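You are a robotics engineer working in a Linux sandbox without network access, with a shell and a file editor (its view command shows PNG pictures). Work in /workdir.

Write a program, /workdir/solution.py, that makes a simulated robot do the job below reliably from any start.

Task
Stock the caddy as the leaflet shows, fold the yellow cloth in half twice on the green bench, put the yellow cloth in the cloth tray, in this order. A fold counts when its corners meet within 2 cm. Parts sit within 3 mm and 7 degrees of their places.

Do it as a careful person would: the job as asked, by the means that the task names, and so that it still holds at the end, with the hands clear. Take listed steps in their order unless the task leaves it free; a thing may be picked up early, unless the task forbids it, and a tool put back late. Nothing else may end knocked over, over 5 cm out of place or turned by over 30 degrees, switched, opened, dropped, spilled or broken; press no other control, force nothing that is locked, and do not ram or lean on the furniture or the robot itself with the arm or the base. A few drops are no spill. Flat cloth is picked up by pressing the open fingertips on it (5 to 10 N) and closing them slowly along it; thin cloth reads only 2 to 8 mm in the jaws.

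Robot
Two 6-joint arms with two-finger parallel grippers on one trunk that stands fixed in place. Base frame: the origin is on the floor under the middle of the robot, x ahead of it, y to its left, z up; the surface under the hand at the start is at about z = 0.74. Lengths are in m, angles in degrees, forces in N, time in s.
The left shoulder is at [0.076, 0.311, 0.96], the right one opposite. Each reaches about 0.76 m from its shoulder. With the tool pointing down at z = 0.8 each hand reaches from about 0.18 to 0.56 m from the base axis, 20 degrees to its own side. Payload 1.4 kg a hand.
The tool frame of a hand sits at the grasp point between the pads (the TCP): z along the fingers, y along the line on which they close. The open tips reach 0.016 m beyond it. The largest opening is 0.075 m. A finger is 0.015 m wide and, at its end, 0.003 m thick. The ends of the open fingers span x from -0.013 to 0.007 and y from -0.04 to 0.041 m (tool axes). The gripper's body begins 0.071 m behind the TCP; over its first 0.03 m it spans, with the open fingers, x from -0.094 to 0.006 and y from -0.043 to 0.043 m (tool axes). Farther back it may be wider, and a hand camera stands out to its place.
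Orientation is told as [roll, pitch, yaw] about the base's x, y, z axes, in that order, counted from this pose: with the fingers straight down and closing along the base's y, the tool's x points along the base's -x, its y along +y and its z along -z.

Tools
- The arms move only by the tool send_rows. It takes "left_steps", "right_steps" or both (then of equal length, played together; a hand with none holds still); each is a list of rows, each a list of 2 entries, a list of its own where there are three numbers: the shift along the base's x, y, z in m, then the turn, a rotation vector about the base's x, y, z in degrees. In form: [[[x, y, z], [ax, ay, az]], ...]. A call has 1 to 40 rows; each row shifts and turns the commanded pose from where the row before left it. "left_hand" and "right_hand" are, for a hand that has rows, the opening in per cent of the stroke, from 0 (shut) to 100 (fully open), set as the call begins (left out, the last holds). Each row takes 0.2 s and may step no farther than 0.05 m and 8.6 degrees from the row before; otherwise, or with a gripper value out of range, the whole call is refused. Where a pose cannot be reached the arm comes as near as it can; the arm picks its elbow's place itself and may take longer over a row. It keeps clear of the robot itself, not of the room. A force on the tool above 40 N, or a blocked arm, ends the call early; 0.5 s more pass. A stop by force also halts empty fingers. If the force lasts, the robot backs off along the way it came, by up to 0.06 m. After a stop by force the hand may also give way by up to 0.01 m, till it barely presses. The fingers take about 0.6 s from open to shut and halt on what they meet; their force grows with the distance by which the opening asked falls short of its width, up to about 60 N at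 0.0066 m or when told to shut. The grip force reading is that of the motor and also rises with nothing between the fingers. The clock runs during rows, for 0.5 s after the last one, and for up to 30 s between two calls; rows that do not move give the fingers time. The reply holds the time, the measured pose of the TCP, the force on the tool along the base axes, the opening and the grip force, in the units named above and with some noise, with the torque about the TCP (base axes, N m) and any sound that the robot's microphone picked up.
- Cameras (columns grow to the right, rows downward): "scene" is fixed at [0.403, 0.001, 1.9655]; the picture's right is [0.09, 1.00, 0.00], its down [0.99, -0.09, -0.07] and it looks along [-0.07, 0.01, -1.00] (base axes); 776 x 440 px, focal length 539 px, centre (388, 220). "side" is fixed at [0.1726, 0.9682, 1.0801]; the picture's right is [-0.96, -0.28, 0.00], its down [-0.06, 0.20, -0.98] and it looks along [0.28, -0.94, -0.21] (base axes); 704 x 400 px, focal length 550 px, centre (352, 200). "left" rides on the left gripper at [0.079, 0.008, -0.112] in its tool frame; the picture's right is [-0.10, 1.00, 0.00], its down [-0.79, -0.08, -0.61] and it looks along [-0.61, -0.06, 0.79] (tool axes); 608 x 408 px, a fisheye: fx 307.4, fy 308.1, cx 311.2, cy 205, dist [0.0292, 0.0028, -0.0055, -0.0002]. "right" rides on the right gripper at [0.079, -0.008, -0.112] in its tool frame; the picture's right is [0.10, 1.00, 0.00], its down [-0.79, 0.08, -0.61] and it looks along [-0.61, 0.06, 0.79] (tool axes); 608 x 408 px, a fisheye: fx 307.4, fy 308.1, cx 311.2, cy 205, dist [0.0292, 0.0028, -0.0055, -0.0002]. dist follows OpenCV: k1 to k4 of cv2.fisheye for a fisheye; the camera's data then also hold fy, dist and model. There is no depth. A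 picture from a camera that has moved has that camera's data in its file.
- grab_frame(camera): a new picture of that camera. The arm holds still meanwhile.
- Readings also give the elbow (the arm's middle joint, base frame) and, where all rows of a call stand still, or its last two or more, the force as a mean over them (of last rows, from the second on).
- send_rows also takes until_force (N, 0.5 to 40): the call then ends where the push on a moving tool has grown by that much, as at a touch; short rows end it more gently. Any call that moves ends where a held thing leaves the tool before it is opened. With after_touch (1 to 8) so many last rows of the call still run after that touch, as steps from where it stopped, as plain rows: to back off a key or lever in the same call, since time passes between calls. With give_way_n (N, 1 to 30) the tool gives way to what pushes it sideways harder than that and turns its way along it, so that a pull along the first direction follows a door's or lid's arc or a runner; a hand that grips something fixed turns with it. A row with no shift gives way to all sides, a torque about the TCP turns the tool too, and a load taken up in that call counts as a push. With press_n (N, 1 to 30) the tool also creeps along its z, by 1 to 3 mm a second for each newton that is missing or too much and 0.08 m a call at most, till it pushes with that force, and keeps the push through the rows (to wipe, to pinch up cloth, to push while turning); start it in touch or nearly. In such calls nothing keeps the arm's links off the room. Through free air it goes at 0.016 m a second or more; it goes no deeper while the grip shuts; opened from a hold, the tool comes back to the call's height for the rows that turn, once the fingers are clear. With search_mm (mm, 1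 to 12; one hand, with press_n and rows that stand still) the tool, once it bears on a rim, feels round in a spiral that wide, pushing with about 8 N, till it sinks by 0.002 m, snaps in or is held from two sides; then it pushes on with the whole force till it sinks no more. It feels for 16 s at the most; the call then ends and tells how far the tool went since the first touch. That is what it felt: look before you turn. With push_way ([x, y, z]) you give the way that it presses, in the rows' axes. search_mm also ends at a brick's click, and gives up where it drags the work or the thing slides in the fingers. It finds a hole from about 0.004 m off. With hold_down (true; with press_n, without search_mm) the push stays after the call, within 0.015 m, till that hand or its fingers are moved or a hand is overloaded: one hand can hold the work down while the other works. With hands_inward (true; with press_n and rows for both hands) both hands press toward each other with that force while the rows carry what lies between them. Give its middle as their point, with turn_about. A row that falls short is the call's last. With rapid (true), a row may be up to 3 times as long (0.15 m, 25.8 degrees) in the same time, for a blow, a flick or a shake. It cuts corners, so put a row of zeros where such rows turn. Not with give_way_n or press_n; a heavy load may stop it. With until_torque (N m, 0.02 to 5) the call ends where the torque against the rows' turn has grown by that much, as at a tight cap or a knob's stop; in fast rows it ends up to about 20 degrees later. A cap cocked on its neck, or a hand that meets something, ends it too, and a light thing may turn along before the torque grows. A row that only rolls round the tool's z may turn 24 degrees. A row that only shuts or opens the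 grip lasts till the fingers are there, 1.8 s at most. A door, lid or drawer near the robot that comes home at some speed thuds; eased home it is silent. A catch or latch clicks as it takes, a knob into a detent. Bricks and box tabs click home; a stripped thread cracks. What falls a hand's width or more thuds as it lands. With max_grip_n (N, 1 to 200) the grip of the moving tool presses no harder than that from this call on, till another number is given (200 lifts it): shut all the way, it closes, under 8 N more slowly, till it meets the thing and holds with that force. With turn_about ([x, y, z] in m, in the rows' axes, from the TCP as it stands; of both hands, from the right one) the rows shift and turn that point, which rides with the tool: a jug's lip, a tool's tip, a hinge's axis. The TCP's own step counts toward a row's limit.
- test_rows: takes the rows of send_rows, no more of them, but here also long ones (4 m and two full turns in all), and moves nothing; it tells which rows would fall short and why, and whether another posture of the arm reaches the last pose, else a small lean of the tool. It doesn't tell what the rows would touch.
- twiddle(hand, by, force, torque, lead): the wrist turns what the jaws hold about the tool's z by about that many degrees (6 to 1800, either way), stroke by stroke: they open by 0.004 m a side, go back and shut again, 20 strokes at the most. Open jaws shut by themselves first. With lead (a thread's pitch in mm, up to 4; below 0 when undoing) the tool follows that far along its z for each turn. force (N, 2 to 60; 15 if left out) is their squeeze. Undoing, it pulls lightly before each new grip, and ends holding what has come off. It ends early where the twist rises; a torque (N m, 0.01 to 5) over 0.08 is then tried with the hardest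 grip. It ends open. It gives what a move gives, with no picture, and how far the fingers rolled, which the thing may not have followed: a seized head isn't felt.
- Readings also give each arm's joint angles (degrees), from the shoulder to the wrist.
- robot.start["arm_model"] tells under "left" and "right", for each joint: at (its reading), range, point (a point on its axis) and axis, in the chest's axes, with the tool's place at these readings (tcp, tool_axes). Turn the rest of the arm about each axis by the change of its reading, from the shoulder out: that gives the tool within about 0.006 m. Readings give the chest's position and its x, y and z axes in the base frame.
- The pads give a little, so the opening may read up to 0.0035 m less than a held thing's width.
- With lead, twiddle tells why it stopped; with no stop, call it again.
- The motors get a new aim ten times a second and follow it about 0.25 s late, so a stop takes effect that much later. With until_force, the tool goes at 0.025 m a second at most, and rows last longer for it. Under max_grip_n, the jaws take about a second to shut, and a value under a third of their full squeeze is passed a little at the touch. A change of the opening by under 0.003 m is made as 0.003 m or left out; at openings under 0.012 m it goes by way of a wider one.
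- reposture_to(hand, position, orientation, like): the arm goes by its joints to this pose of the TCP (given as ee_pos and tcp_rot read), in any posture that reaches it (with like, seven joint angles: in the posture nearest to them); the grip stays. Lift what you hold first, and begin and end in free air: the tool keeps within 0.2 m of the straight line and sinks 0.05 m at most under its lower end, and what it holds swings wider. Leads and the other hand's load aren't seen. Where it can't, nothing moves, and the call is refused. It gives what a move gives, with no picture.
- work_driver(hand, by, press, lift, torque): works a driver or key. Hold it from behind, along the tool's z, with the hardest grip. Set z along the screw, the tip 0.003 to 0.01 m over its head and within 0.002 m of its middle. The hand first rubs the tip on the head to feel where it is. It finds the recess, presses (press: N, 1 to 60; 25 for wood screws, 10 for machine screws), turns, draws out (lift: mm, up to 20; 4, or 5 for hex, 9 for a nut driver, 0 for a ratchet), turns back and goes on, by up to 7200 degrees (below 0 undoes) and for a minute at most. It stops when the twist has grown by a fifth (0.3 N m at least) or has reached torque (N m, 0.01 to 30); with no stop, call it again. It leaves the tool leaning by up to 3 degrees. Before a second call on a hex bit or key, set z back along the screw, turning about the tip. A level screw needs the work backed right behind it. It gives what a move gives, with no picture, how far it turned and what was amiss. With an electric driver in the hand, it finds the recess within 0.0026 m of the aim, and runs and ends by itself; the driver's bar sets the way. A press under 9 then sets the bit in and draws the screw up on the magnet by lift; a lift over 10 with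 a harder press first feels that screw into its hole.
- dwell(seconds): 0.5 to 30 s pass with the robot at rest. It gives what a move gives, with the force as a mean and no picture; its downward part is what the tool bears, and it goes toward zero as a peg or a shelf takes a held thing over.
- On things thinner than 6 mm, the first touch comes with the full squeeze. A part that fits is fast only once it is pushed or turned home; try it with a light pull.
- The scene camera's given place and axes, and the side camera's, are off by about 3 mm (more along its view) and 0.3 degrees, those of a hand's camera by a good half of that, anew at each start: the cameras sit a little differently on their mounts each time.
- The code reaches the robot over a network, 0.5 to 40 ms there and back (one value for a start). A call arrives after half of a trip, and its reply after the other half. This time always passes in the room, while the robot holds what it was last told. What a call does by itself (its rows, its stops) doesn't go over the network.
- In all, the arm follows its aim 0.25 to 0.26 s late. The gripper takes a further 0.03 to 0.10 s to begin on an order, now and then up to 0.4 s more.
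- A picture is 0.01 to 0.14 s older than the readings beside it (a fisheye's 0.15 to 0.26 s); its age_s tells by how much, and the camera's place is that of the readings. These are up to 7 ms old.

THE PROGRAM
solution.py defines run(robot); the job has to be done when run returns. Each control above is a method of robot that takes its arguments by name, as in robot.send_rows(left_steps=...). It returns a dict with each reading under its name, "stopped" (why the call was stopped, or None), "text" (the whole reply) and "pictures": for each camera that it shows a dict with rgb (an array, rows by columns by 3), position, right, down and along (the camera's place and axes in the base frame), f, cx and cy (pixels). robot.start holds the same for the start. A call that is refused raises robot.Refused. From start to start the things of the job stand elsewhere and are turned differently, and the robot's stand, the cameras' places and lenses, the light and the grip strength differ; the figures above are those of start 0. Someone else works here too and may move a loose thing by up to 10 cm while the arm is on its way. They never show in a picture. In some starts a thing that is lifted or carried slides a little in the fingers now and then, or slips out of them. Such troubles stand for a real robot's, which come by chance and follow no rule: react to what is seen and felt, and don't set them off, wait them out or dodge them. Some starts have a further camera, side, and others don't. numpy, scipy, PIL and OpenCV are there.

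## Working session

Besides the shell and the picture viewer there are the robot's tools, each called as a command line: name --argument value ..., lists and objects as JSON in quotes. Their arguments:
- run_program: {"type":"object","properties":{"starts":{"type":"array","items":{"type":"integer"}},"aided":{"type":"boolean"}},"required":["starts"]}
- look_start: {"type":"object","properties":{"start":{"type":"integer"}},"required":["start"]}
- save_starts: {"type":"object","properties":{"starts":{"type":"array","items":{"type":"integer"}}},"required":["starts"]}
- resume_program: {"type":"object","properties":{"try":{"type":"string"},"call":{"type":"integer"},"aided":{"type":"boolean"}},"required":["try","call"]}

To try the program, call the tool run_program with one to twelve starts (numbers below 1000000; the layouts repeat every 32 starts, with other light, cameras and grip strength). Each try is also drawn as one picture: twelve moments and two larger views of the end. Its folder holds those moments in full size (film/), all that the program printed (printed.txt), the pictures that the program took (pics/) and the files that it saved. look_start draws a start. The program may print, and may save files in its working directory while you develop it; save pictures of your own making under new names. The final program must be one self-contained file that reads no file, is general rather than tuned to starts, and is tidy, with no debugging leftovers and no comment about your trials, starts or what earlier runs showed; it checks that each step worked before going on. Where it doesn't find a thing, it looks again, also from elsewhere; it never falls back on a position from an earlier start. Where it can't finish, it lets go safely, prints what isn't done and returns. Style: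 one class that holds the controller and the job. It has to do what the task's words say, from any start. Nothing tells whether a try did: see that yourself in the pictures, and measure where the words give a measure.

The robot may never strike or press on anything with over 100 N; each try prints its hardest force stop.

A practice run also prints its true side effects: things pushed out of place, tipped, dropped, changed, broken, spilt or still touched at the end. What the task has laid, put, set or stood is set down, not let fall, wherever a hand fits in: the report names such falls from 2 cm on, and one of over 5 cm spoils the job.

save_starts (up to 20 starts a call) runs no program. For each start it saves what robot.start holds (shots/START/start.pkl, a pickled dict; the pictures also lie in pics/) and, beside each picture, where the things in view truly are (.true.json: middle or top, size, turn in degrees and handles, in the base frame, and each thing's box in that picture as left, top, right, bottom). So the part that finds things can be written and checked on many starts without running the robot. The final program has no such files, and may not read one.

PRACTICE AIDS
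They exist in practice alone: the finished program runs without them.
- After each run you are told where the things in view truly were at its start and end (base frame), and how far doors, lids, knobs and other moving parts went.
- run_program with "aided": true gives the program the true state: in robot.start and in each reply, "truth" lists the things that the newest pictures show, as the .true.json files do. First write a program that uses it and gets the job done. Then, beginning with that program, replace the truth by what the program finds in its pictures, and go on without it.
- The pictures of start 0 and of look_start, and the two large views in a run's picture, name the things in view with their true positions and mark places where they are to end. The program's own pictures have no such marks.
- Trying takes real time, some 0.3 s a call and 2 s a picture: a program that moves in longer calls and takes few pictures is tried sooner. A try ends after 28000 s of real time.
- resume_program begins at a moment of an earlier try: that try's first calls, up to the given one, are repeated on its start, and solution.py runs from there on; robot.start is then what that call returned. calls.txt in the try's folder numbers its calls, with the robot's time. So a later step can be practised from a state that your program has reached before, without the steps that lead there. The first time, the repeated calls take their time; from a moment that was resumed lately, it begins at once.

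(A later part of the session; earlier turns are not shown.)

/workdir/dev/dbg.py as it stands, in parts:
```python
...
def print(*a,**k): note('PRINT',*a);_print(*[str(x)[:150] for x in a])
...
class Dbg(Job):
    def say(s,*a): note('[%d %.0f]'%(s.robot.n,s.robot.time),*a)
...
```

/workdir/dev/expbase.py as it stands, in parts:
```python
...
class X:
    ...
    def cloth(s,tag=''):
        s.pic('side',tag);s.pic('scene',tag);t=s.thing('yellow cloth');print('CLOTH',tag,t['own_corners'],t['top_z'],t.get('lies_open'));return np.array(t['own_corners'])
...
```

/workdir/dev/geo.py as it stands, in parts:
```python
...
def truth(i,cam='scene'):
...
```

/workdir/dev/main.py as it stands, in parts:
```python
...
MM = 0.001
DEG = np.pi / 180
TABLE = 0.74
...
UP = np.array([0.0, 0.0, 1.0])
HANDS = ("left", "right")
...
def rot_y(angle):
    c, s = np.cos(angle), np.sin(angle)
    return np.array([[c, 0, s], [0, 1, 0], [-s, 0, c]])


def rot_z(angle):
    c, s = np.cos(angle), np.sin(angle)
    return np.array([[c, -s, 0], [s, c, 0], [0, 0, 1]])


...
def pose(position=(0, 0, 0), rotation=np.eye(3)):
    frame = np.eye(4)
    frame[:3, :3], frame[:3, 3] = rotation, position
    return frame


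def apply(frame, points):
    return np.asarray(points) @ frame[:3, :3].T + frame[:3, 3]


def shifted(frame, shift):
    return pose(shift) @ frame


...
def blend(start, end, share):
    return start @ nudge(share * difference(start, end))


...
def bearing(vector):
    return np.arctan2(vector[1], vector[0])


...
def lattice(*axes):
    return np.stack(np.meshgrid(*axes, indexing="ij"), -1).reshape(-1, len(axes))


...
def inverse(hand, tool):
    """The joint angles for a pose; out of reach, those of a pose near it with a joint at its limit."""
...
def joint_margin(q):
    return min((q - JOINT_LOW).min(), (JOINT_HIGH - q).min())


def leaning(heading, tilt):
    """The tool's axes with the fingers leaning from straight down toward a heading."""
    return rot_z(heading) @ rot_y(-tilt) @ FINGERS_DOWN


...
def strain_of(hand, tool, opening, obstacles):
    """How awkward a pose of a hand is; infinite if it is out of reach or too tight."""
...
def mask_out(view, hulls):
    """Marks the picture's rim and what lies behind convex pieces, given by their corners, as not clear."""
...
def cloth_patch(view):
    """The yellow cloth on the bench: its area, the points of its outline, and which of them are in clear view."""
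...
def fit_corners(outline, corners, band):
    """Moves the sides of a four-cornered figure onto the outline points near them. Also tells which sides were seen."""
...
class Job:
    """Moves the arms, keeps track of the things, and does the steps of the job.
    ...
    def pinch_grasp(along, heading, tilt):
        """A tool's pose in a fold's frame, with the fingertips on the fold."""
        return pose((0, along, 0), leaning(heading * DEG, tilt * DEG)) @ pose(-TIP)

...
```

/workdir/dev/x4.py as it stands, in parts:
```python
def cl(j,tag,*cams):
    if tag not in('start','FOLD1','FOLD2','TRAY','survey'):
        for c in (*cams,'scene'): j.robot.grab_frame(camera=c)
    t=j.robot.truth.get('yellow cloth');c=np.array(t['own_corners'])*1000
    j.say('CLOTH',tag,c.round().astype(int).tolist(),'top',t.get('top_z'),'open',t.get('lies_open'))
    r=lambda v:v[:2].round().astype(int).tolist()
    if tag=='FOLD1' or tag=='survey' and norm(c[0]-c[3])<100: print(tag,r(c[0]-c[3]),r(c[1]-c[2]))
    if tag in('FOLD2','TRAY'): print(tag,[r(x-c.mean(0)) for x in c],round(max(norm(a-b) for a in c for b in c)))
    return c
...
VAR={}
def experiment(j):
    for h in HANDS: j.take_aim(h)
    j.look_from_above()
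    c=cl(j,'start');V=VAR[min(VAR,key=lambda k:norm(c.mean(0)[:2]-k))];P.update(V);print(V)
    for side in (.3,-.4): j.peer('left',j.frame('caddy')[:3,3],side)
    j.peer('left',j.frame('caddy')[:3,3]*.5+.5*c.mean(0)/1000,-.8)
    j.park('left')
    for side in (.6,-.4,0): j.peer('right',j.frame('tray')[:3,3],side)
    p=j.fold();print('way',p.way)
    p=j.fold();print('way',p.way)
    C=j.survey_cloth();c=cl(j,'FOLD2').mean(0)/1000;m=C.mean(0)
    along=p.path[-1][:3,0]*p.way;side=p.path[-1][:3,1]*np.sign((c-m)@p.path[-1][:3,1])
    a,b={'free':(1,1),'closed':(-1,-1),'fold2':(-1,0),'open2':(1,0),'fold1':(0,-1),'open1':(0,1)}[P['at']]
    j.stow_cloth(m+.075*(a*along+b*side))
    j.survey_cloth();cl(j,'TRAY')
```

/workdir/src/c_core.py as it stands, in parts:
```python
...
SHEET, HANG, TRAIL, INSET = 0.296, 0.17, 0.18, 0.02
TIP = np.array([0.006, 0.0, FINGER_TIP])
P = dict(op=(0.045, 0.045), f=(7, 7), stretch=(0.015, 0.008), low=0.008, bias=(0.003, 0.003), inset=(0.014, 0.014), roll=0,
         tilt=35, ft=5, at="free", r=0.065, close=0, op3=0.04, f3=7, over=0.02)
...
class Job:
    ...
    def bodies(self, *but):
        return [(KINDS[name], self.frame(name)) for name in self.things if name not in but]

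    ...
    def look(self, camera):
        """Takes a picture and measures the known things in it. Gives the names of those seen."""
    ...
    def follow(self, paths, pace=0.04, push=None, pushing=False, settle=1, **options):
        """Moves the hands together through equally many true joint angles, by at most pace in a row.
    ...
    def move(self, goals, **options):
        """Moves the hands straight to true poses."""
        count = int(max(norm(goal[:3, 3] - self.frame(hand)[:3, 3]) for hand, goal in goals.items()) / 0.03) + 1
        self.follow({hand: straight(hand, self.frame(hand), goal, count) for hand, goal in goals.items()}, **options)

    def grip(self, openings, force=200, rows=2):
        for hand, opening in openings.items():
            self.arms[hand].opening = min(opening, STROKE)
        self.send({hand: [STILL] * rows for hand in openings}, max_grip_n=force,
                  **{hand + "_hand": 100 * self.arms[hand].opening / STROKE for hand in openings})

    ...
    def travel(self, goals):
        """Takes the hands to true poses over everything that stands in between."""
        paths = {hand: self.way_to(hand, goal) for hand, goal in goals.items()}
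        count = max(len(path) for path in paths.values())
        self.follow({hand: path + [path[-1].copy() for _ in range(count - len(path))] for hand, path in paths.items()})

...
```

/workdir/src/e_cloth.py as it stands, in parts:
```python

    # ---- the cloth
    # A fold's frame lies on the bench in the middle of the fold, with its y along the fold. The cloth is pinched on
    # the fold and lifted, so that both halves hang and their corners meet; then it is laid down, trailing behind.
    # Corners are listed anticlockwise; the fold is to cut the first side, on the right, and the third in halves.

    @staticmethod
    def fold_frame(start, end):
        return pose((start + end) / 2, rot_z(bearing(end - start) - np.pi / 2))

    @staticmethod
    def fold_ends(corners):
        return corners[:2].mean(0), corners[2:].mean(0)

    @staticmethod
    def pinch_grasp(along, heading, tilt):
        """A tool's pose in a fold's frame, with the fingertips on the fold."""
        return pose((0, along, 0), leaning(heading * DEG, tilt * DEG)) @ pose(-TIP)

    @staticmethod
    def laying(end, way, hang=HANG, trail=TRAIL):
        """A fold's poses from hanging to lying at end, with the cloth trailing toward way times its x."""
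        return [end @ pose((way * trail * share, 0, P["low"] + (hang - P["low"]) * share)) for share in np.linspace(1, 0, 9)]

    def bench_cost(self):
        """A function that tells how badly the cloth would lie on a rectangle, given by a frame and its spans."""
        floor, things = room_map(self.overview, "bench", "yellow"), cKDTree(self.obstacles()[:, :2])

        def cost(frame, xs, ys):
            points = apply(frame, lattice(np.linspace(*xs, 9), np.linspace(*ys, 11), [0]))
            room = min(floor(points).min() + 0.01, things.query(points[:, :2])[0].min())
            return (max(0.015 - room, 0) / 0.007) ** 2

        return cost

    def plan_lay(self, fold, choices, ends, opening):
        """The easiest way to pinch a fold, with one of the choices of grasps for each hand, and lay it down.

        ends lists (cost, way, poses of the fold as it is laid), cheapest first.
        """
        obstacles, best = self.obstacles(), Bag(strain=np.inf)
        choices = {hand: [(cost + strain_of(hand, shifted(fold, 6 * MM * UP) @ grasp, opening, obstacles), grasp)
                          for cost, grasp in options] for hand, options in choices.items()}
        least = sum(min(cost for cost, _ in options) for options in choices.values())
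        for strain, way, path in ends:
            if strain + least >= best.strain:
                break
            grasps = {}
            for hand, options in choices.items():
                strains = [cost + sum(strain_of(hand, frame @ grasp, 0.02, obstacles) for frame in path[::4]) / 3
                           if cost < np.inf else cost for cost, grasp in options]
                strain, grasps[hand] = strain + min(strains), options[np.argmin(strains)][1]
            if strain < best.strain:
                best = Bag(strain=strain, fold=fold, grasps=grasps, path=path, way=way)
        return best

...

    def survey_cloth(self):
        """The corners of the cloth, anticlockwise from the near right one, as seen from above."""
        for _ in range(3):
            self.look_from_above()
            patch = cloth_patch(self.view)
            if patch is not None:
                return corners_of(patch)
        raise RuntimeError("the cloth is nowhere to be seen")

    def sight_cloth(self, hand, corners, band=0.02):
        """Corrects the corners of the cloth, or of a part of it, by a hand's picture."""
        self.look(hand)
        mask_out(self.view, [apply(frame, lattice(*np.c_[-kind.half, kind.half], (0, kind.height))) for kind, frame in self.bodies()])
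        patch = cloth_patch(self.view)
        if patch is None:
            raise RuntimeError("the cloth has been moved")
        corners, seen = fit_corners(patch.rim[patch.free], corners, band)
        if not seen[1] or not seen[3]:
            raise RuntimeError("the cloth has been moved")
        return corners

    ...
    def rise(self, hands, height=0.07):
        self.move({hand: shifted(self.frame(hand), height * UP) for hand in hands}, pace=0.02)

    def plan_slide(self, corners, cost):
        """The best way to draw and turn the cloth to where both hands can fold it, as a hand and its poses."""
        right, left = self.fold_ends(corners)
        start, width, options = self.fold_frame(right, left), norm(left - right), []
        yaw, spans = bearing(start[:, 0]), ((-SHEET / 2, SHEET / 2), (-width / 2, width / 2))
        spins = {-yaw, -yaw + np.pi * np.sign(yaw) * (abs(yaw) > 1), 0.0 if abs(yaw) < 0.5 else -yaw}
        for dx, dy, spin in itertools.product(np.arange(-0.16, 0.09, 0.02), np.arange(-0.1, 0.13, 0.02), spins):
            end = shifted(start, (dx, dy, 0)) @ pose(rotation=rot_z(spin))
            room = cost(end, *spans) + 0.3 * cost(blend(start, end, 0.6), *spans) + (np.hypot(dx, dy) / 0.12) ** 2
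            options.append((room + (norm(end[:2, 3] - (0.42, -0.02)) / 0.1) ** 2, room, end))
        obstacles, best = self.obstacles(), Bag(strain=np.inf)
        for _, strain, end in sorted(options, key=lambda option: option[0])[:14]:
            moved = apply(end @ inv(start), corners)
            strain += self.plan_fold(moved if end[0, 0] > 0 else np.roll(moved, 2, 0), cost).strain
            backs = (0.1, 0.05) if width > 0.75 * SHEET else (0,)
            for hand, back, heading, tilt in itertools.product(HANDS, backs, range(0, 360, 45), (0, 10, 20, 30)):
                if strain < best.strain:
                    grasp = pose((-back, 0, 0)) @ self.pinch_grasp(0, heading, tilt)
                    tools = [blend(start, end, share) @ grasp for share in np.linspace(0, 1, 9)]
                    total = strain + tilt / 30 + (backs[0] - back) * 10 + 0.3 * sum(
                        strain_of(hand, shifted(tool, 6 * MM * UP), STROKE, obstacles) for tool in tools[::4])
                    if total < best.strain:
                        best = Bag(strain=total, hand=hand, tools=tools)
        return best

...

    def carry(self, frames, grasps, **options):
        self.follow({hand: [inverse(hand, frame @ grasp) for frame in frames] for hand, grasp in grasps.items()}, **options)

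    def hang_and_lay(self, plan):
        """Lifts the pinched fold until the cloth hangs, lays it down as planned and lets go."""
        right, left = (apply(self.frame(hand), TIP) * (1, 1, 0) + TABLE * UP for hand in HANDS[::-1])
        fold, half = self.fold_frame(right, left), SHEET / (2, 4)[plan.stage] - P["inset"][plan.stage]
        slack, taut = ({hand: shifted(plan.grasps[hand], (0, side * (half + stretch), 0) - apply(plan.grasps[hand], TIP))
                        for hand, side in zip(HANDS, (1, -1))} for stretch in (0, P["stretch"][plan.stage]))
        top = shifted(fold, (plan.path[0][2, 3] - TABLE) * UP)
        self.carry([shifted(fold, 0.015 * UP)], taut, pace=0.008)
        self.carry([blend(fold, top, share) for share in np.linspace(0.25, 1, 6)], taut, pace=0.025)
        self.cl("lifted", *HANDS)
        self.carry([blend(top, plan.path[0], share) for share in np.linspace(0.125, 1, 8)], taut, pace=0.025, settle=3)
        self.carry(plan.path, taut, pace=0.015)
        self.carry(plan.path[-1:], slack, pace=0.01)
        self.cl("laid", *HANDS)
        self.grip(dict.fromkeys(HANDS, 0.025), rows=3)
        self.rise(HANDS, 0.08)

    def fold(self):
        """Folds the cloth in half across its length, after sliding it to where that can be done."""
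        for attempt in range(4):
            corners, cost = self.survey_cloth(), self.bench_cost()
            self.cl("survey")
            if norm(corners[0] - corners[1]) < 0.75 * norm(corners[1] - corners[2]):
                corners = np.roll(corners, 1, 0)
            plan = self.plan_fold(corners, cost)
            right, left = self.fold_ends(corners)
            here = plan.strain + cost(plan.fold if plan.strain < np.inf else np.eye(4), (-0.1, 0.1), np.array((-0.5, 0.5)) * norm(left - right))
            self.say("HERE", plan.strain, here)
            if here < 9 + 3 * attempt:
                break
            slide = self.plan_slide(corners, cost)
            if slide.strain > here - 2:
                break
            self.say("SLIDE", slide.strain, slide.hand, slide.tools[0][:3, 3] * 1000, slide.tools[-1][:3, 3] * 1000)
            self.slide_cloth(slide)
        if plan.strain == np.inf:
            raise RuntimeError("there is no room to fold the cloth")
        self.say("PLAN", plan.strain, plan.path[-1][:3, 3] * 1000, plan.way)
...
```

View /workdir/v/a.png

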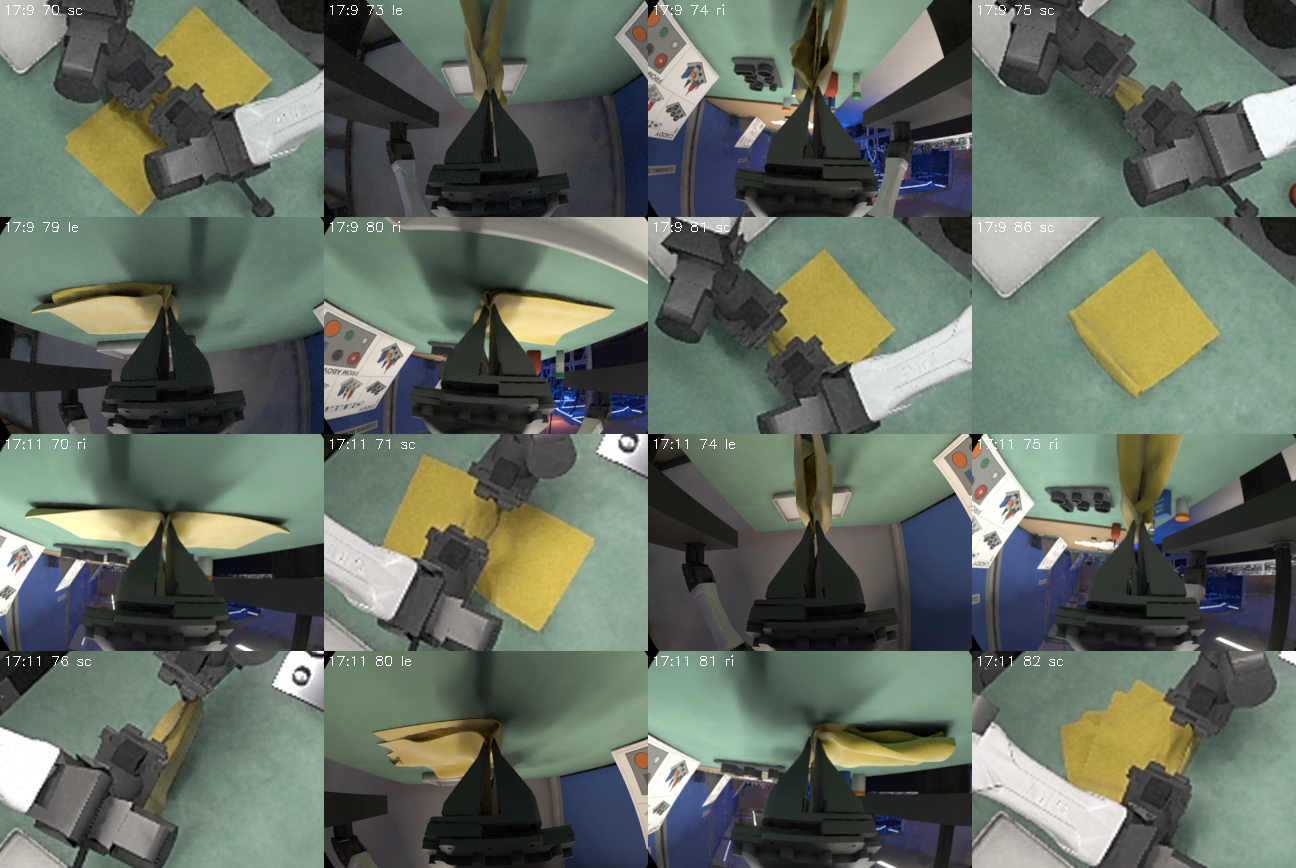

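```bash
cd /workdir/runs; ls -d 01[456]*; for d in 015_* 016_*; do if grep -q "FOLD2" $d/log.txt; then echo "=== $d $(head -1 $d/printed.txt | cut -c1-80)"; sed -n '/CLOTH FOLD1/,$p' $d/log.txt | grep "CLOTH\|PINCH" | cut -c1-150 | sed 's/CLOTH //; s/, /,/g'; fi; done | head -120
```

```text
014_start0
014_start11
014_start14
014_start30
014_start4
014_start8
015_start0
015_start14
015_start4
015_start8
016_start0
016_start10
016_start11
016_start14
016_start17
016_start29
016_start30
016_start4
016_start5
016_start8
=== 015_start0 F1 {'op': 0.04, 'roll': 0, 'op2': 0.04, 'map': 1} [-1.  0.] [-7.  1.] [ 23. 293.
[48 80] FOLD1 [[460.0,11.0,741.0],[437.0,-282.0,745.0],[444.0,-283.0,746.0],[461.0,11.0,742.0]] top 0.757 open 0.49
[58 96] pinched [[469.0,-11.0,741.0],[451.0,-263.0,741.0],[458.0,-265.0,742.0],[470.0,-10.0,743.0]] top 0.78 open 0.44
[61 99] lifted [[475.0,-115.0,785.0],[469.0,-134.0,780.0],[483.0,-129.0,790.0],[474.0,-106.0,787.0]] top 0.932 open 0.08
[66 106] laid [[481.0,-109.0,741.0],[463.0,-106.0,741.0],[481.0,-119.0,741.0],[482.0,-106.0,743.0]] top 0.786 open 0.25
[73 113] FOLD2 [[481.0,-108.0,741.0],[464.0,-106.0,741.0],[481.0,-119.0,741.0],[483.0,-105.0,743.0]] top 0.766 open 0.26
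=== 015_start4 F1 {'op': 0.03, 'roll': 20, 'op2': 0.05} [-48.  38.] [33. 41.] [-60. 293.] [ 21.
[48 72] FOLD1 [[397.0,162.0,741.0],[457.0,-131.0,742.0],[424.0,-172.0,741.0],[445.0,124.0,741.0]] top 0.765 open 0.51
[58 89] pinched [[400.0,156.0,741.0],[457.0,-125.0,742.0],[428.0,-155.0,741.0],[445.0,114.0,741.0]] top 0.777 open 0.47
[61 92] lifted [[369.0,149.0,741.0],[419.0,-132.0,742.0],[441.0,-14.0,751.0],[438.0,0.0,779.0]] top 0.913 open 0.24
[66 99] laid [[384.0,130.0,741.0],[381.0,-97.0,742.0],[436.0,-1.0,745.0],[429.0,27.0,743.0]] top 0.786 open 0.26
[73 107] FOLD2 [[382.0,135.0,741.0],[381.0,-97.0,742.0],[436.0,0.0,744.0],[429.0,29.0,741.0]] top 0.787 open 0.27
=== 015_start8 F1 {'op': 0.05, 'roll': 20, 'op2': 0.06} [-1.  2.] [-21.  16.] [ 21. 284.] [  1.
[48 72] FOLD1 [[442.0,15.0,741.0],[421.0,-269.0,741.0],[442.0,-285.0,742.0],[443.0,13.0,742.0]] top 0.756 open 0.5
[58 88] pinched [[450.0,-12.0,741.0],[427.0,-238.0,741.0],[449.0,-253.0,743.0],[450.0,-14.0,743.0]] top 0.773 open 0.42
[61 92] lifted [[435.0,-123.0,770.0],[428.0,-133.0,797.0],[448.0,-151.0,790.0],[440.0,-119.0,783.0]] top 0.934 open 0.08
[66 99] laid [[429.0,-85.0,741.0],[433.0,-123.0,749.0],[450.0,-114.0,741.0],[446.0,-100.0,749.0]] top 0.778 open 0.26
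[73 106] FOLD2 [[429.0,-84.0,741.0],[434.0,-121.0,750.0],[450.0,-114.0,741.0],[447.0,-98.0,752.0]] top 0.773 open 0.28
=== 016_start0 {'op': 0.04, 'stretch': 0.01}
[50 96] FOLD1 [[329,34,741],[355,-263,741],[363,-263,741],[336,34,741]] top 0.755 open 0.51
[59 112] PINCH right [152.7 152.3] [124.9 133.7] soft 12.5 firm 2.6 [ 1.2  1.6 14.2]
[60 112] pinched [[339,21,741],[392,-247,741],[397,-251,741],[344,23,741]] top 0.784 open 0.44
[64 118] lifted [[376,-102,785],[395,-126,785],[402,-117,771],[390,-98,776]] top 0.963 open 0.09
[69 127] laid [[368,-170,741],[390,-195,741],[400,-199,741],[388,-189,741]] top 0.786 open 0.24
[73 135] FOLD2 [[371,-177,741],[395,-202,741],[406,-206,741],[393,-196,741]] top 0.779 open 0.26
[80 145] pressed [[371,-177,741],[395,-202,741],[406,-206,741],[393,-196,741]] top 0.781 open 0.26
[82 150] PINCH3 22.3 4.1000000000000005
[84 150] pinched [[361,-168,741],[378,-192,742],[388,-199,741],[380,-188,741]] top 0.783 open 0.24
[88 155] lifted [[343,-66,803],[338,-96,814],[340,-96,809],[346,-69,796]] top 0.967 open 0.08
[93 167] laid [[367,-426,745],[348,-445,745],[347,-437,745],[359,-447,745]] top 0.79 open 0.23
[97 174] TRAY [[363,-435,745],[345,-452,746],[344,-447,745],[356,-456,745]] top 0.788 open 0.25
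=== 016_start10 {'bias': -0.01, 'shift': 1}
[57 121] FOLD1 [[393,112,743],[379,-184,743],[385,-184,741],[399,110,741]] top 0.751 open 0.51
[66 138] PINCH right [157. 155.] [140.4 138.5] soft 10.9 firm 4.2 [ 1.4  0.3 11.2]
[67 138] pinched [[404,100,743],[391,-179,743],[397,-178,741],[408,98,741]] top 0.769 open 0.46
[71 143] lifted [[419,-27,782],[431,-52,778],[441,-43,774],[437,-33,774]] top 0.946 open 0.07
[76 153] laid [[333,-115,741],[344,-142,743],[349,-143,742],[348,-141,741]] top 0.771 open 0.26
[80 167] FOLD2 [[333,-117,741],[344,-143,743],[349,-144,742],[349,-142,741]] top 0.765 open 0.27
=== 016_start11 {'op': 0.06, 'op2': 0.06, 'shift': 1}
[49 95] FOLD1 [[364,108,743],[327,-186,742],[335,-183,741],[371,109,741]] top 0.772 open 0.47
[58 113] PINCH right [155.  151.5] [134.7 125.4] soft 13.7 firm 8.0 [-0.1 -0.6 12.3]
[59 113] pinched [[356,78,743],[329,-165,742],[337,-165,741],[363,80,741]] top 0.772 open 0.38
[63 119] lifted [[378,-35,798],[386,-51,782],[388,-40,768],[381,-37,795]] top 0.948 open 0.09
[68 128] laid [[364,-73,741],[361,-149,742],[372,-161,741],[377,-84,741]] top 0.782 open 0.24
[72 138] FOLD2 [[364,-73,741],[361,-150,742],[372,-161,741],[377,-84,741]] top 0.782 open 0.25
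[79 149] pressed [[364,-73,741],[361,-150,742],[372,-161,741],[377,-84,741]] top 0.782 open 0.25
[81 153] PINCH3 13.299999999999999 3.8
[83 153] pinched [[365,-69,741],[361,-146,742],[371,-157,741],[378,-81,741]] top 0.781 open 0.24
[87 158] lifted [[369,12,812],[377,-28,792],[379,-28,777],[367,0,812]] top 0.955 open 0.07
[92 170] laid [[392,-332,745],[409,-421,747],[412,-433,745],[407,-337,745]] top 0.788 open 0.23
[96 176] TRAY [[393,-341,745],[411,-431,747],[414,-443,745],[408,-344,745]] top 0.785 open 0.25
=== 016_start17 {'f': 5}
[62 110] FOLD1 [[347,25,741],[365,-272,741],[431,-242,741],[358,19,741]] top 0.775 open 0.49
[71 126] PINCH right [158.2 154.7] [138.8 127.7] soft 7.9 firm 2.2 [-1.3  0.4 12.1]
[72 126] pinched [[331,-11,741],[361,-250,741],[423,-238,741],[342,-14,741]] top 0.786 open 0.4
[81 140] PINCH right [147.4 148.2] [129.2 137.9] soft 12.1 firm 8.4 [-1.9 -0.8  8.9]
[82 140] pinched [[336,-6,741],[374,-256,741],[430,-245,741],[347,-11,741]] top 0.778 open 0.41
[86 145] lifted [[396,-90,785],[408,-151,789],[492,-147,742],[426,-72,741]] top 0.943 open 0.14
[91 154] laid [[387,-187,741],[296,-179,741],[459,-189,746],[413,-151,741]] top 0.81 open 0.26
[95 166] FOLD2 [[387,-189,741],[292,-180,741],[460,-190,745],[413,-151,741]] top 0.809 open 0.27
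[102 176] pressed [[387,-189,741],[291,-180,741],[460,-189,745],[413,-151,741]] top 0.807 open 0.27
[104 182] PINCH3 8.8 2.6
[106 182] pinched [[387,-183,741],[288,-164,741],[460,-189,745],[414,-149,741]] top 0.807 open 0.26
[110 187] lifted [[375,-101,780],[379,-68,770],[475,-96,817],[467,-92,770]] top 0.952 open 0.17
[115 197] laid [[421,-332,750],[437,-330,745],[485,-440,745],[474,-394,745]] top 0.796 open 0.24
[119 204] TRAY [[419,-331,748],[437,-330,745],[485,-440,745],[473,-394,745]] top 0.794 open 0.25
=== 016_start29 {'inset': 0.03, 'roll': 24, 'shift': 1}
[48 90] FOLD1 [[300,111,741],[338,-186,741],[346,-183,741],[313,114,741]] top 0.762 open 0.51
[57 107] PINCH right [149.8 155.7] [134.9 132. ] soft 4.8 firm 4.8 [ 1.7  0.  10.6]
[58 107] pinched [[304,88,741],[345,-173,741],[353,-172,741],[318,100,742]] top 0.785 open 0.44
[62 113] lifted [[392,-12,786],[399,-36,786],[423,-30,776],[436,-10,771]] top 0.975 open 0.11
[67 122] laid [[300,-53,741],[319,-71,741],[337,-43,741],[345,-24,742]] top 0.795 open 0.27
[71 130] FOLD2 [[300,-51,741],[319,-71,741],[337,-43,741],[346,-23,742]] top 0.787 open 0.29
[78 139] pressed [[300,-51,741],[319,-71,741],[337,-43,741],[346,-23,742]] top 0.786 open 0.29
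[80 143] PINCH3 9.6 3.2
[82 143] pinched [[297,-54,741],[317,-74,743],[333,-44,741],[342,-24,742]] top 0.797 open 0.26
[86 148] lifted [[321,-167,813],[344,-173,808],[353,-158,800],[366,-153,793]] top 0.985 open 0.09
[91 156] laid [[457,-355,745],[492,-356,745],[498,-337,745],[503,-319,747]] top 0.806 open 0.24
[95 163] TRAY [[454,-338,745],[490,-345,746],[497,-326,745],[503,-307,748]] top 0.798 open 0.27
=== 016_start30 {'op': 0.04, 'op2': 0.035, 'f': 10, 'shift': 1}
[50 94] FOLD1 [[310,54,742],[355,-241,742],[361,-238,741],[318,57,741]] top 0.755 open 0.51
[59 110] PINCH right [155.3 157.4] [138.5 140.3] soft 6.3 firm 1.9 [-1.7 -0.3 17.4]
[60 110] pinched [[325,43,742],[356,-230,742],[363,-230,741],[333,47,741]] top 0.766 open 0.45
[64 116] lifted [[344,-76,786],[379,-121,773],[434,-134,741],[432,-23,741]] top 0.931 open 0.14
[69 125] laid [[329,-160,741],[350,-200,742],[411,-248,741],[441,-130,741]] top 0.784 open 0.28
[73 133] FOLD2 [[329,-164,741],[351,-206,742],[412,-253,741],[442,-130,741]] top 0.778 open 0.28
[80 143] pressed [[329,-164,741],[350,-205,743],[412,-253,741],[442,-130,741]] top 0.779 open 0.28
[82 147] PINCH3 2.6 2.6
[84 147] pinched [[330,-163,741],[346,-197,743],[410,-252,741],[442,-130,741]] top 0.779 open 0.27
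[88 152] lifted [[293,-91,792],[307,-104,821],[384,-218,741],[425,-97,742]] top 0.944 open 0.2
[93 164] laid [[517,-421,750],[507,-385,748],[500,-312,745],[507,-277,745]] top 0.787 open 0.24
[97 172] TRAY [[516,-424,750],[506,-390,748],[498,-313,745],[505,-281,746]] top 0.786 open 0.24
```

```bash
cd /workdir/dev; cat > t1.py <<'E'
from main import *;import geo
np.set_printoptions(precision=0,suppress=True,linewidth=200)
TN=['blue tissue pack','dropper bottle','red air blower','finger cot jar','swab tube','purple inspection torch']
for i in range(32):
    T=geo.truth(i);C=np.array(T['yellow cloth']['own_corners']);b=T['green bench'];b=np.array(b.get('top',b.get('centre'))[:2])
    I=np.array([T[n]['centre'] for n in TN if n in T]);tr=T['cloth tray'];tr=np.array(tr.get('centre',tr.get('top')))
    near=I[I[:,0]<.5]
    print(i,'edge %.0f'%(b[0]*1000-395),'cloth',C.mean(0)[:2]*1000,'NL',C[0,:2]*1000,'NR',C[1,:2]*1000,'items ymin %.0f'%(near[:,1].min()*1000),'gap %.0f'%((near[:,1].min()-C[0,1])*1000),'tray',tr[:2]*1000,'caddy',np.array(T['caddy']['centre'][:2])*1000)
for x in (.28,.34,.4,.46):
  for z in (1.0,1.05):
    o=''
    for roll in (0,20,40,60):
        t=pose((x,-.04,z),rot_y(-roll*DEG))@Job.pinch_grasp(.13,-90,15);o+=' %5.1f'%(joint_margin(inverse('left',t))/DEG)
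    print(x,z,o)
E
python t1.py
```

```text
0 edge 185 cloth [ 419. -130.] NL [257.   2.] NR [ 287. -293.] items ymin 81 gap 79 tray [ 423. -430.] caddy [508. 238.]
1 edge 235 cloth [482.  53.] NL [337. 204.] NR [331. -92.] items ymin 213 gap 9 tray [ 546. -315.] caddy [550. 396.]
2 edge 235 cloth [444.  35.] NL [302. 188.] NR [ 291. -108.] items ymin 268 gap 80 tray [ 417. -247.] caddy [548. 305.]
3 edge 285 cloth [472.  31.] NL [326. 181.] NR [ 321. -115.] items ymin 308 gap 127 tray [ 537. -242.] caddy [551. 327.]
4 edge 185 cloth [424. -10.] NL [243.  95.] NR [ 319. -191.] items ymin 158 gap 63 tray [ 521. -318.] caddy [514. 438.]
5 edge 285 cloth [ 564. -159.] NL [416. -12.] NR [ 416. -307.] items ymin 55 gap 67 tray [ 562. -510.] caddy [607. 167.]
6 edge 235 cloth [ 501. -161.] NL [375.   5.] NR [ 335. -288.] items ymin 40 gap 35 tray [ 411. -487.] caddy [554. 204.]
7 edge 235 cloth [488.  26.] NL [329. 161.] NR [ 353. -134.] items ymin 383 gap 222 tray [ 421. -315.] caddy [574. 314.]
8 edge 185 cloth [ 395. -132.] NL [248.  16.] NR [ 247. -280.] items ymin 76 gap 60 tray [ 405. -456.] caddy [455. 276.]
9 edge 235 cloth [460.   1.] NL [313. 149.] NR [ 312. -147.] items ymin 218 gap 69 tray [ 376. -277.] caddy [565. 281.]
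10 edge 335 cloth [602. -83.] NL [459.  70.] NR [ 449. -226.] items ymin 164 gap 94 tray [ 573. -418.] caddy [670. 238.]
11 edge 185 cloth [367. -73.] NL [244.  96.] NR [ 198. -196.] items ymin 140 gap 44 tray [ 447. -349.] caddy [518. 249.]
12 edge 235 cloth [527. -48.] NL [401. 118.] NR [ 361. -175.] items ymin 168 gap 50 tray [ 413. -336.] caddy [574. 258.]
13 edge 185 cloth [ 441. -142.] NL [293.   5.] NR [ 294. -291.] items ymin -42 gap -47 tray [ 372. -493.] caddy [528. 235.]
14 edge 235 cloth [404. -93.] NL [257.  55.] NR [ 256. -241.] items ymin 121 gap 66 tray [ 527. -392.] caddy [517. 257.]
15 edge 235 cloth [ 514. -100.] NL [388.  67.] NR [ 346. -226.] items ymin 115 gap 48 tray [ 568. -429.] caddy [591. 237.]
16 edge 235 cloth [ 495. -138.] NL [330. -11.] NR [ 367. -304.] items ymin 19 gap 30 tray [ 576. -543.] caddy [546. 163.]
17 edge 235 cloth [ 448. -144.] NL [294.  -4.] NR [ 312. -300.] items ymin 101 gap 105 tray [ 473. -380.] caddy [530. 139.]
18 edge 235 cloth [512.  -4.] NL [352. 130.] NR [ 378. -165.] items ymin 180 gap 50 tray [ 452. -315.] caddy [566. 393.]
19 edge 335 cloth [593.  28.] NL [424. 150.] NR [ 471. -142.] items ymin 275 gap 125 tray [ 532. -316.] caddy [698. 357.]
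20 edge 285 cloth [474. -56.] NL [321.  85.] NR [ 332. -210.] items ymin 139 gap 54 tray [ 527. -369.] caddy [648. 258.]
21 edge 335 cloth [517.  -1.] NL [374. 152.] NR [ 365. -144.] items ymin 210 gap 58 tray [ 565. -318.] caddy [604. 347.]
22 edge 235 cloth [ 477. -114.] NL [365.  63.] NR [ 301. -226.] items ymin 38 gap -25 tray [ 439. -457.] caddy [570. 166.]
23 edge 285 cloth [ 475. -104.] NL [313.  27.] NR [ 344. -268.] items ymin 108 gap 81 tray [ 476. -460.] caddy [671. 190.]
24 edge 285 cloth [560. -16.] NL [420. 138.] NR [ 405. -157.] items ymin 156 gap 18 tray [ 460. -293.] caddy [549. 287.]
25 edge 185 cloth [424.  32.] NL [307. 205.] NR [250. -85.] items ymin 220 gap 15 tray [ 377. -269.] caddy [514. 289.]
26 edge 235 cloth [488. -74.] NL [318.  48.] NR [ 367. -244.] items ymin 146 gap 98 tray [ 424. -403.] caddy [504. 213.]
27 edge 185 cloth [ 410. -149.] NL [263.  -1.] NR [ 262. -297.] items ymin 73 gap 74 tray [ 423. -488.] caddy [515.  69.]
28 edge 235 cloth [460. -99.] NL [313.  49.] NR [ 312. -247.] items ymin -50 gap -99 tray [ 470. -455.] caddy [523. 144.]
29 edge 235 cloth [426. -62.] NL [256.  60.] NR [ 303. -232.] items ymin 197 gap 137 tray [ 536. -376.] caddy [534. 373.]
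30 edge 235 cloth [429. -77.] NL [261.  47.] NR [ 305. -246.] items ymin 85 gap 38 tray [ 562. -362.] caddy [586. 253.]
31 edge 185 cloth [387.  57.] NL [224. 185.] NR [ 261. -108.] items ymin 209 gap 24 tray [ 358. -251.] caddy [521. 476.]
0.28 1.0    9.5  26.3  42.9  33.2
0.28 1.05    0.0  15.0  31.7  36.1
0.34 1.0    6.0  27.7  49.4  34.1
0.34 1.05    0.0  16.1  38.1  44.2
0.4 1.0    0.0  27.0  53.1  38.9
0.4 1.05    0.0  14.9  41.7  48.4
0.46 1.0    0.0  23.6  52.0  45.0
0.46 1.05    0.0  10.2  42.7  45.0
```

```bash
cd /workdir/src; cp e_cloth.py ../dev/e_cloth_mid.txt
python - <<'E'
import re
s=open('c_core.py').read()
s=re.sub(r'P = dict\(.*\n.*\n','''P = dict(p=(0.04, 0.04, 0.04), gap=0.008, lean=(2, 4, 8), f=(7, 7, 7), stretch=0.006, low=(0.008, 0.014, 0.012), inset=0.014,
         roll=(0, -35, 0), off=(0, 0.05, 0.05), apex=0.1, rel=0.03, side=0, g=6, up=1)
''',s)
open('c_core.py','w').write(s)
s=open('e_cloth.py').read()
keep=lambda a,b:s[s.index('    def '+a):s.index('    def '+b)]
new='''
    # ---- the cloth
    # An edge's frame lies on the bench in the middle of that edge of the cloth, with its x pointing off the cloth.
    # One fingertip presses on the cloth and the other on the bench beside it, so that closing takes up all layers.

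    @staticmethod
    def edge_frame(start, end):
        """The frame of the edge between two corners that follow each other anticlockwise."""
        return pose((start + end) / 2, rot_z(bearing(end - start) - np.pi / 2))

    @staticmethod
    def pinch_grasp(along, heading, tilt):
        """A tool's pose in an edge's frame, with the fingertips on the edge."""
        return pose((0, along, 0), leaning(heading * DEG, tilt * DEG)) @ pose(-TIP)

    @staticmethod
    def course(edge, *stations):
        """Poses of the held edge through stations: how far in from a frame, how high, and how far rolled inward."""
        stations = np.array(stations, float)
        steps = [np.linspace(start, end, int(norm((end - start) * (1, 1, 0.003)) / 0.025) + 2)[1:]
                 for start, end in zip(stations, stations[1:])]
        return [edge @ pose((-inward, 0, height), rot_y(roll * DEG)) for inward, height, roll in np.concatenate([stations[:1], *steps])]

'''+keep('bench_cost','plan_lay')+'''    def course_strain(self, hand, frames, grasp, obstacles):
        strain = 0
        for frame in frames:
            strain += strain_of(hand, shifted(frame, 6 * MM * UP) @ grasp, 0.04, obstacles) / len(frames)
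            if strain == np.inf:
                break
        return strain

'''+keep('survey_cloth','sight_cloth')+'''    def sight_edge(self, hand, edge, span, band=0.025):
        """The ends of a span of an edge of the cloth, corrected by a hand's picture where they are corners."""
        self.look(hand)
        mask_out(self.view, [apply(frame, lattice(*np.c_[-kind.half, kind.half], (0, kind.height))) for kind, frame in self.bodies()])
        patch = cloth_patch(self.view)
        part = apply(edge, [(0, span[0], 0), (0, span[1], 0), (-0.09, span[1], 0), (-0.09, span[0], 0)])
        corners, seen = fit_corners(np.zeros((0, 3)) if patch is None else patch.rim[patch.free], part, band)
        self.say("SIGHT", hand, seen, (corners - part)[:2, :2].ravel() * 1000, corners[:2, :2].ravel() * 1000)
        if not seen[0]:
            raise RuntimeError("the cloth has been moved")
        return corners[:2]

    def aim_at_edge(self, hand, edge, width, grasp):
        """An edge's frame, as a hand's picture shows it, so placed that the grasp keeps its way from the nearer corner."""
        side = np.sign(apply(grasp, TIP)[1])
        ends = self.sight_edge(hand, edge, sorted((side * width / 2, side * (width / 2 - min(width, 0.16)))))
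        return pose(ends[int(side > 0)], self.edge_frame(*ends)[:3, :3]) @ pose((0, -side * width / 2, 0))

'''+keep('press','plan_slide')+'''    def carry(self, frames, grasps, **options):
        """Moves the hands, each with its grasp on its own list of frames."""
        self.follow({hand: [inverse(hand, frame @ grasp) for frame in frames[hand]] for hand, grasp in grasps.items()}, **options)

    def pinch(self, edge, width, grasps, stage):
        """Takes hold of an edge. Gives the edge's frame for each hand, as that hand saw it."""
        depth, opening = P["p"][stage], P["p"][stage] + P["gap"]
        astride = pose((opening / 2 - depth, 0, (1, 2, 4)[stage] * MM), rot_y(P["lean"][stage] * DEG))
        self.grip(dict.fromkeys(grasps, opening))
        self.travel({hand: shifted(edge @ astride @ grasp, 0.06 * UP) for hand, grasp in grasps.items()})
        edges = {hand: self.aim_at_edge(hand, edge, width, grasp) for hand, grasp in grasps.items()}
        self.move({hand: shifted(edges[hand] @ astride @ grasp, 0.015 * UP) for hand, grasp in grasps.items()}, pace=0.015)
        edges = {hand: self.aim_at_edge(hand, edges[hand], width, grasp) for hand, grasp in grasps.items()}
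        self.move({hand: edges[hand] @ astride @ grasp for hand, grasp in grasps.items()}, pace=0.006, push=(-P["f"][stage] * UP, TIP), settle=2)
        self.cl("pressed", *grasps)
        self.grip(dict.fromkeys(grasps, 0), force=P["g"], rows=12)
        soft = {hand: self.arms[hand].gap for hand in grasps}
        self.grip(dict.fromkeys(grasps, 0))
        self.say("PINCH", *["%s soft %.1f firm %.1f %s" % (hand, soft[hand] * 1000, self.arms[hand].gap * 1000, self.arms[hand].force) for hand in grasps])
        self.cl("pinched", *grasps)
        return edges

    def release(self, hands):
        self.cl("laid", *hands)
        self.grip(dict.fromkeys(hands, P["rel"]), rows=3)
        self.cl("opened", *hands)
        self.rise(hands, 0.07)

    def fold_once(self):
        corners, cost, obstacles = self.survey_cloth(), self.bench_cost(), self.obstacles()
        edge, depth = self.edge_frame(corners[3], corners[0]), P["p"][0]
        free, low = SHEET - depth, P["low"][0]
        first = [(-0.02, free + 0.025, 30), (0.17, free - 0.145, 20)]
        second = [first[-1], (depth + 0.04, 0.04, P["roll"][0]), (depth, low, P["roll"][0])]
        best = Bag(strain=np.inf)
        ends = [pose((x, y, TABLE), rot_z(np.pi)) for x in np.arange(0.28, 0.4, 0.015) for y in np.arange(-0.16, 0.1, 0.02)]
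        ends = [(cost(end, (-0.17, 0.01), (-SHEET / 2, SHEET / 2)) + (norm(end[:2, 3] - (0.32, -0.06)) / 0.08) ** 2, end) for end in ends]
        for strain, end in sorted(ends, key=lambda option: option[0])[:8]:
            frames, grasps = [edge, *self.course(end, *first)[::5], end], {}
            for hand, side in zip(HANDS, (-1, 1)):
                options = [self.pinch_grasp(side * (SHEET / 2 - P["inset"]), -side * 90, tilt) for tilt in (12, 20, 28)]
                strains = [k / 2 + self.course_strain(hand, frames, grasp, obstacles) for k, grasp in enumerate(options)]
                strain, grasps[hand] = strain + min(strains), options[np.argmin(strains)]
            if strain < best.strain:
                best = Bag(strain=strain, end=end, grasps=grasps)
        if best.strain == np.inf:
            raise RuntimeError("there is no room to fold the cloth")
        self.say("PLAN1", best.strain, best.end[:3, 3] * 1000, [np.arccos(-g[2, 2]) // DEG for g in best.grasps.values()])
        edges = self.pinch(edge, SHEET, best.grasps, 0)
        taut = {hand: shifted(grasp, (0, np.sign(grasp[1, 3]) * P["stretch"], 0)) for hand, grasp in best.grasps.items()}
        lift = self.course(blend(*edges.values(), 0.5), (0.015, 0.015, 0), (0.03, 0.1, 0), (0.03, 0.15, 10))
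        down = self.course(best.end, *first)
        self.carry(dict.fromkeys(HANDS, lift), taut, pace=0.02)
        self.cl("lifted", *HANDS)
        self.carry(dict.fromkeys(HANDS, [blend(lift[-1], down[0], share) for share in np.linspace(0.1, 1, 10)]), taut, pace=0.02, settle=6)
        self.cl("hanging", *HANDS)
        self.carry(dict.fromkeys(HANDS, down), taut, pace=0.02)
        ends = {hand: self.aim_at_edge(hand, best.end, SHEET, grasp) for hand, grasp in best.grasps.items()}
        self.cl("apex")
        self.carry({hand: self.course(ends[hand], *second)[1:] for hand in HANDS}, best.grasps, pace=0.015)
        self.release(HANDS)

    def fold_twice(self):
        corners, obstacles = self.survey_cloth(), self.obstacles()
        self.cl("FOLD1")
        depth, best = P["p"][1], Bag(strain=np.inf)
        first = [(0, 0.015, 0), (0.1, P["apex"], 0), (0.16, P["apex"], -10)]
        second = [(0.135, P["apex"], 10), (depth + 0.04, 0.04, -P["roll"][1]), (depth, P["low"][1], -P["roll"][1])]
        about = pose(rotation=rot_z(np.pi))
        for k, hand, tilt in itertools.product((0, 2), HANDS, (0, 10, 20, 30)):
            edge, end = self.edge_frame(*corners[k:k + 2]), self.edge_frame(*corners[2 - k:4 - k])
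            width, side = norm(corners[k] - corners[k + 1]), k - 1
            grasp = self.pinch_grasp(side * (width / 2 - P["off"][1]), -side * 90, tilt) @ pose((0.01, 0, 0))
            frames = self.course(edge, *first)[::4] + [frame @ about for frame in self.course(end, *second)[-1:]]
            strain = self.course_strain(hand, frames, grasp, obstacles) + (tilt / 20) ** 2 + (k == 0) + (hand == "left")
            if strain < best.strain:
                best = Bag(strain=strain, edge=edge, end=end, hand=hand, grasp=grasp, width=width, k=k, tilt=tilt)
        if best.strain == np.inf:
            raise RuntimeError("there is no room to fold the cloth")
        self.say("PLAN2", best.strain, best.hand, best.k, best.tilt)
        hand = best.hand
        edges = self.pinch(best.edge, best.width, {hand: best.grasp}, 1)
        self.carry({hand: self.course(edges[hand], *first)[:4]}, {hand: best.grasp}, pace=0.015)
        self.cl("lifted", hand)
        self.carry({hand: self.course(edges[hand], *first)[4:]}, {hand: best.grasp}, pace=0.015)
        end = self.aim_at_edge(hand, best.end @ pose((-0.015, 0, 0)), best.width, about @ best.grasp)
        self.cl("apex")
        self.carry({hand: self.course(end, *second)[1:]}, {hand: about @ best.grasp}, pace=0.015)
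        self.release([hand])
        return best.k

    def stow_cloth(self, k):
        corners, obstacles = self.survey_cloth(), self.obstacles()
        self.cl("FOLD2")
        depth, best = P["p"][2], Bag(strain=np.inf)
        free = 0.15 - depth
        first = [(0, 0.015, 0), (0.04, free + 0.06, 0)]
        second = [(0.165, free + 0.055, 0), (0.165, free + 0.015, 0), (depth, P["low"][2], P["roll"][2])]
        pair, side = ([[0, 1], [3, 0]], [[2, 3], [3, 0]])[k == 0][P["side"]], ((-1, 1), (1, -1))[k == 0][P["side"]]
        edge, width = self.edge_frame(*corners[pair]), norm(corners[pair[0]] - corners[pair[1]])
        for quarter, heading, tilt in itertools.product(range(4), (90, -90), (0, 10, 20, 30)):
            end = self.frame("tray") @ pose(4 * MM * UP, rot_z(quarter * np.pi / 2)) @ pose((0.075, 0, 0))
            grasp = self.pinch_grasp(side * (width / 2 - P["off"][2]), heading, tilt) @ pose((0.01, 0, 0))
            frames = self.course(edge, *first)[::5] + self.course(end, *second)[::-4]
            strain = self.course_strain("right", frames, grasp, obstacles) + (tilt / 20) ** 2
            if strain < best.strain:
                best = Bag(strain=strain, end=end, grasp=grasp)
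        if best.strain == np.inf:
            raise RuntimeError("there is no way to the tray")
        grasps = {"right": best.grasp}
        lift, down = self.course(self.pinch(edge, width, grasps, 2)["right"], *first), self.course(best.end, *second)
        self.carry({"right": lift}, grasps, pace=0.015)
        self.cl("lifted", "right")
        self.follow({"right": list(np.linspace(*(inverse("right", frame @ best.grasp) for frame in (lift[-1], down[0])), 12)[1:])}, pace=0.025, settle=3)
        self.carry({"right": down}, grasps, pace=0.015)
        self.release(["right"])
'''
open('e_cloth.py','w').write(new)
s=open('../dev/x4.py').read()
s=s[:s.index("    p=j.fold()")]+"""    j.fold_once()
    j.stow_cloth(j.fold_twice())
    j.survey_cloth();cl(j,'TRAY')
"""
s=s.replace("V=VAR[min(VAR,key=lambda k:norm(c.mean(0)[:2]-k))]","V=VAR[min(VAR,key=lambda k:norm(j.scene_pose[:3,3]-k))]").replace("if tag not in('start','FOLD1','FOLD2','TRAY','survey')","if tag not in('start','FOLD1','FOLD2','TRAY','survey','apex')").replace("for c in (*cams,'scene')","for c in (*cams[:1],*(['scene'] if tag in('laid','lifted') else []))")
open('../dev/x4.py','w').write(s)
E
cat ../dev/geo.py | head -40; ls ../shots | tr '\n' ' '
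```

```text
import numpy as np,cv2,json,pickle
def load(i): return pickle.load(open(f'/workdir/shots/{i}/start.pkl','rb'))
def truth(i,cam='scene'):
    out={}
    for c in ['left','right','side','scene']:
        try: t=json.load(open(f'/workdir/shots/{i}/pics/000_{c}.true.json'))
        except Exception: continue
        for th in t['things']:
            if th['name']=='cloth tray' and 'top' not in th: continue
            out[th['name']]=th
    return out
def proj(p,P):
    P=np.asarray(P,float); d=P-p['position']
    x=d@p['right'];y=d@p['down'];z=d@p['along']
    if p.get('model')=='fisheye':
        r=np.hypot(x,y); th=np.arctan2(r,z); k=p['dist']; t2=th*th
        td=th*(1+t2*(k[0]+t2*(k[1]+t2*(k[2]+t2*k[3]))))
        s=td/np.maximum(r,1e-12)
        return np.stack([p['f']*x*s+p['cx'],p['fy']*y*s+p['cy']],-1)
    return np.stack([p['f']*x/z+p['cx'],p['f']*y/z+p['cy']],-1)
def ortho(p,c,yaw,w,h,res,z):
    a=np.radians(yaw); u=np.array([np.cos(a),np.sin(a)]); v=np.array([np.sin(a),-np.cos(a)])
    U,V=np.meshgrid((np.arange(int(w/res))+.5)*res-w/2,(np.arange(int(h/res))+.5)*res-h/2)
    P=np.stack([c[0]+U*u[0]+V*v[0],c[1]+U*u[1]+V*v[1],np.full_like(U,z)],-1)
    q=proj(p,P).astype(np.float32)
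    return cv2.remap(p['rgb'],q[...,0],q[...,1],cv2.INTER_CUBIC)
def grid(ims,n):
    h=max(i.shape[0] for i in ims); w=max(i.shape[1] for i in ims)
    r=(len(ims)+n-1)//n
    G=np.zeros((r*h,n*w,3),np.uint8)
    for k,i in enumerate(ims): G[(k//n)*h:(k//n)*h+i.shape[0],(k%n)*w:(k%n)*w+i.shape[1]]=i
    return G
def save(im,name):
    cv2.imwrite('/workdir/v/'+name+'.png',im[...,::-1] if im.ndim==3 else im)
0 1 10 11 12 13 14 15 16 17 18 19 2 20 21 22 23 24 25 26 27 28 29 3 30 31 4 5 6 7 8 9 
```

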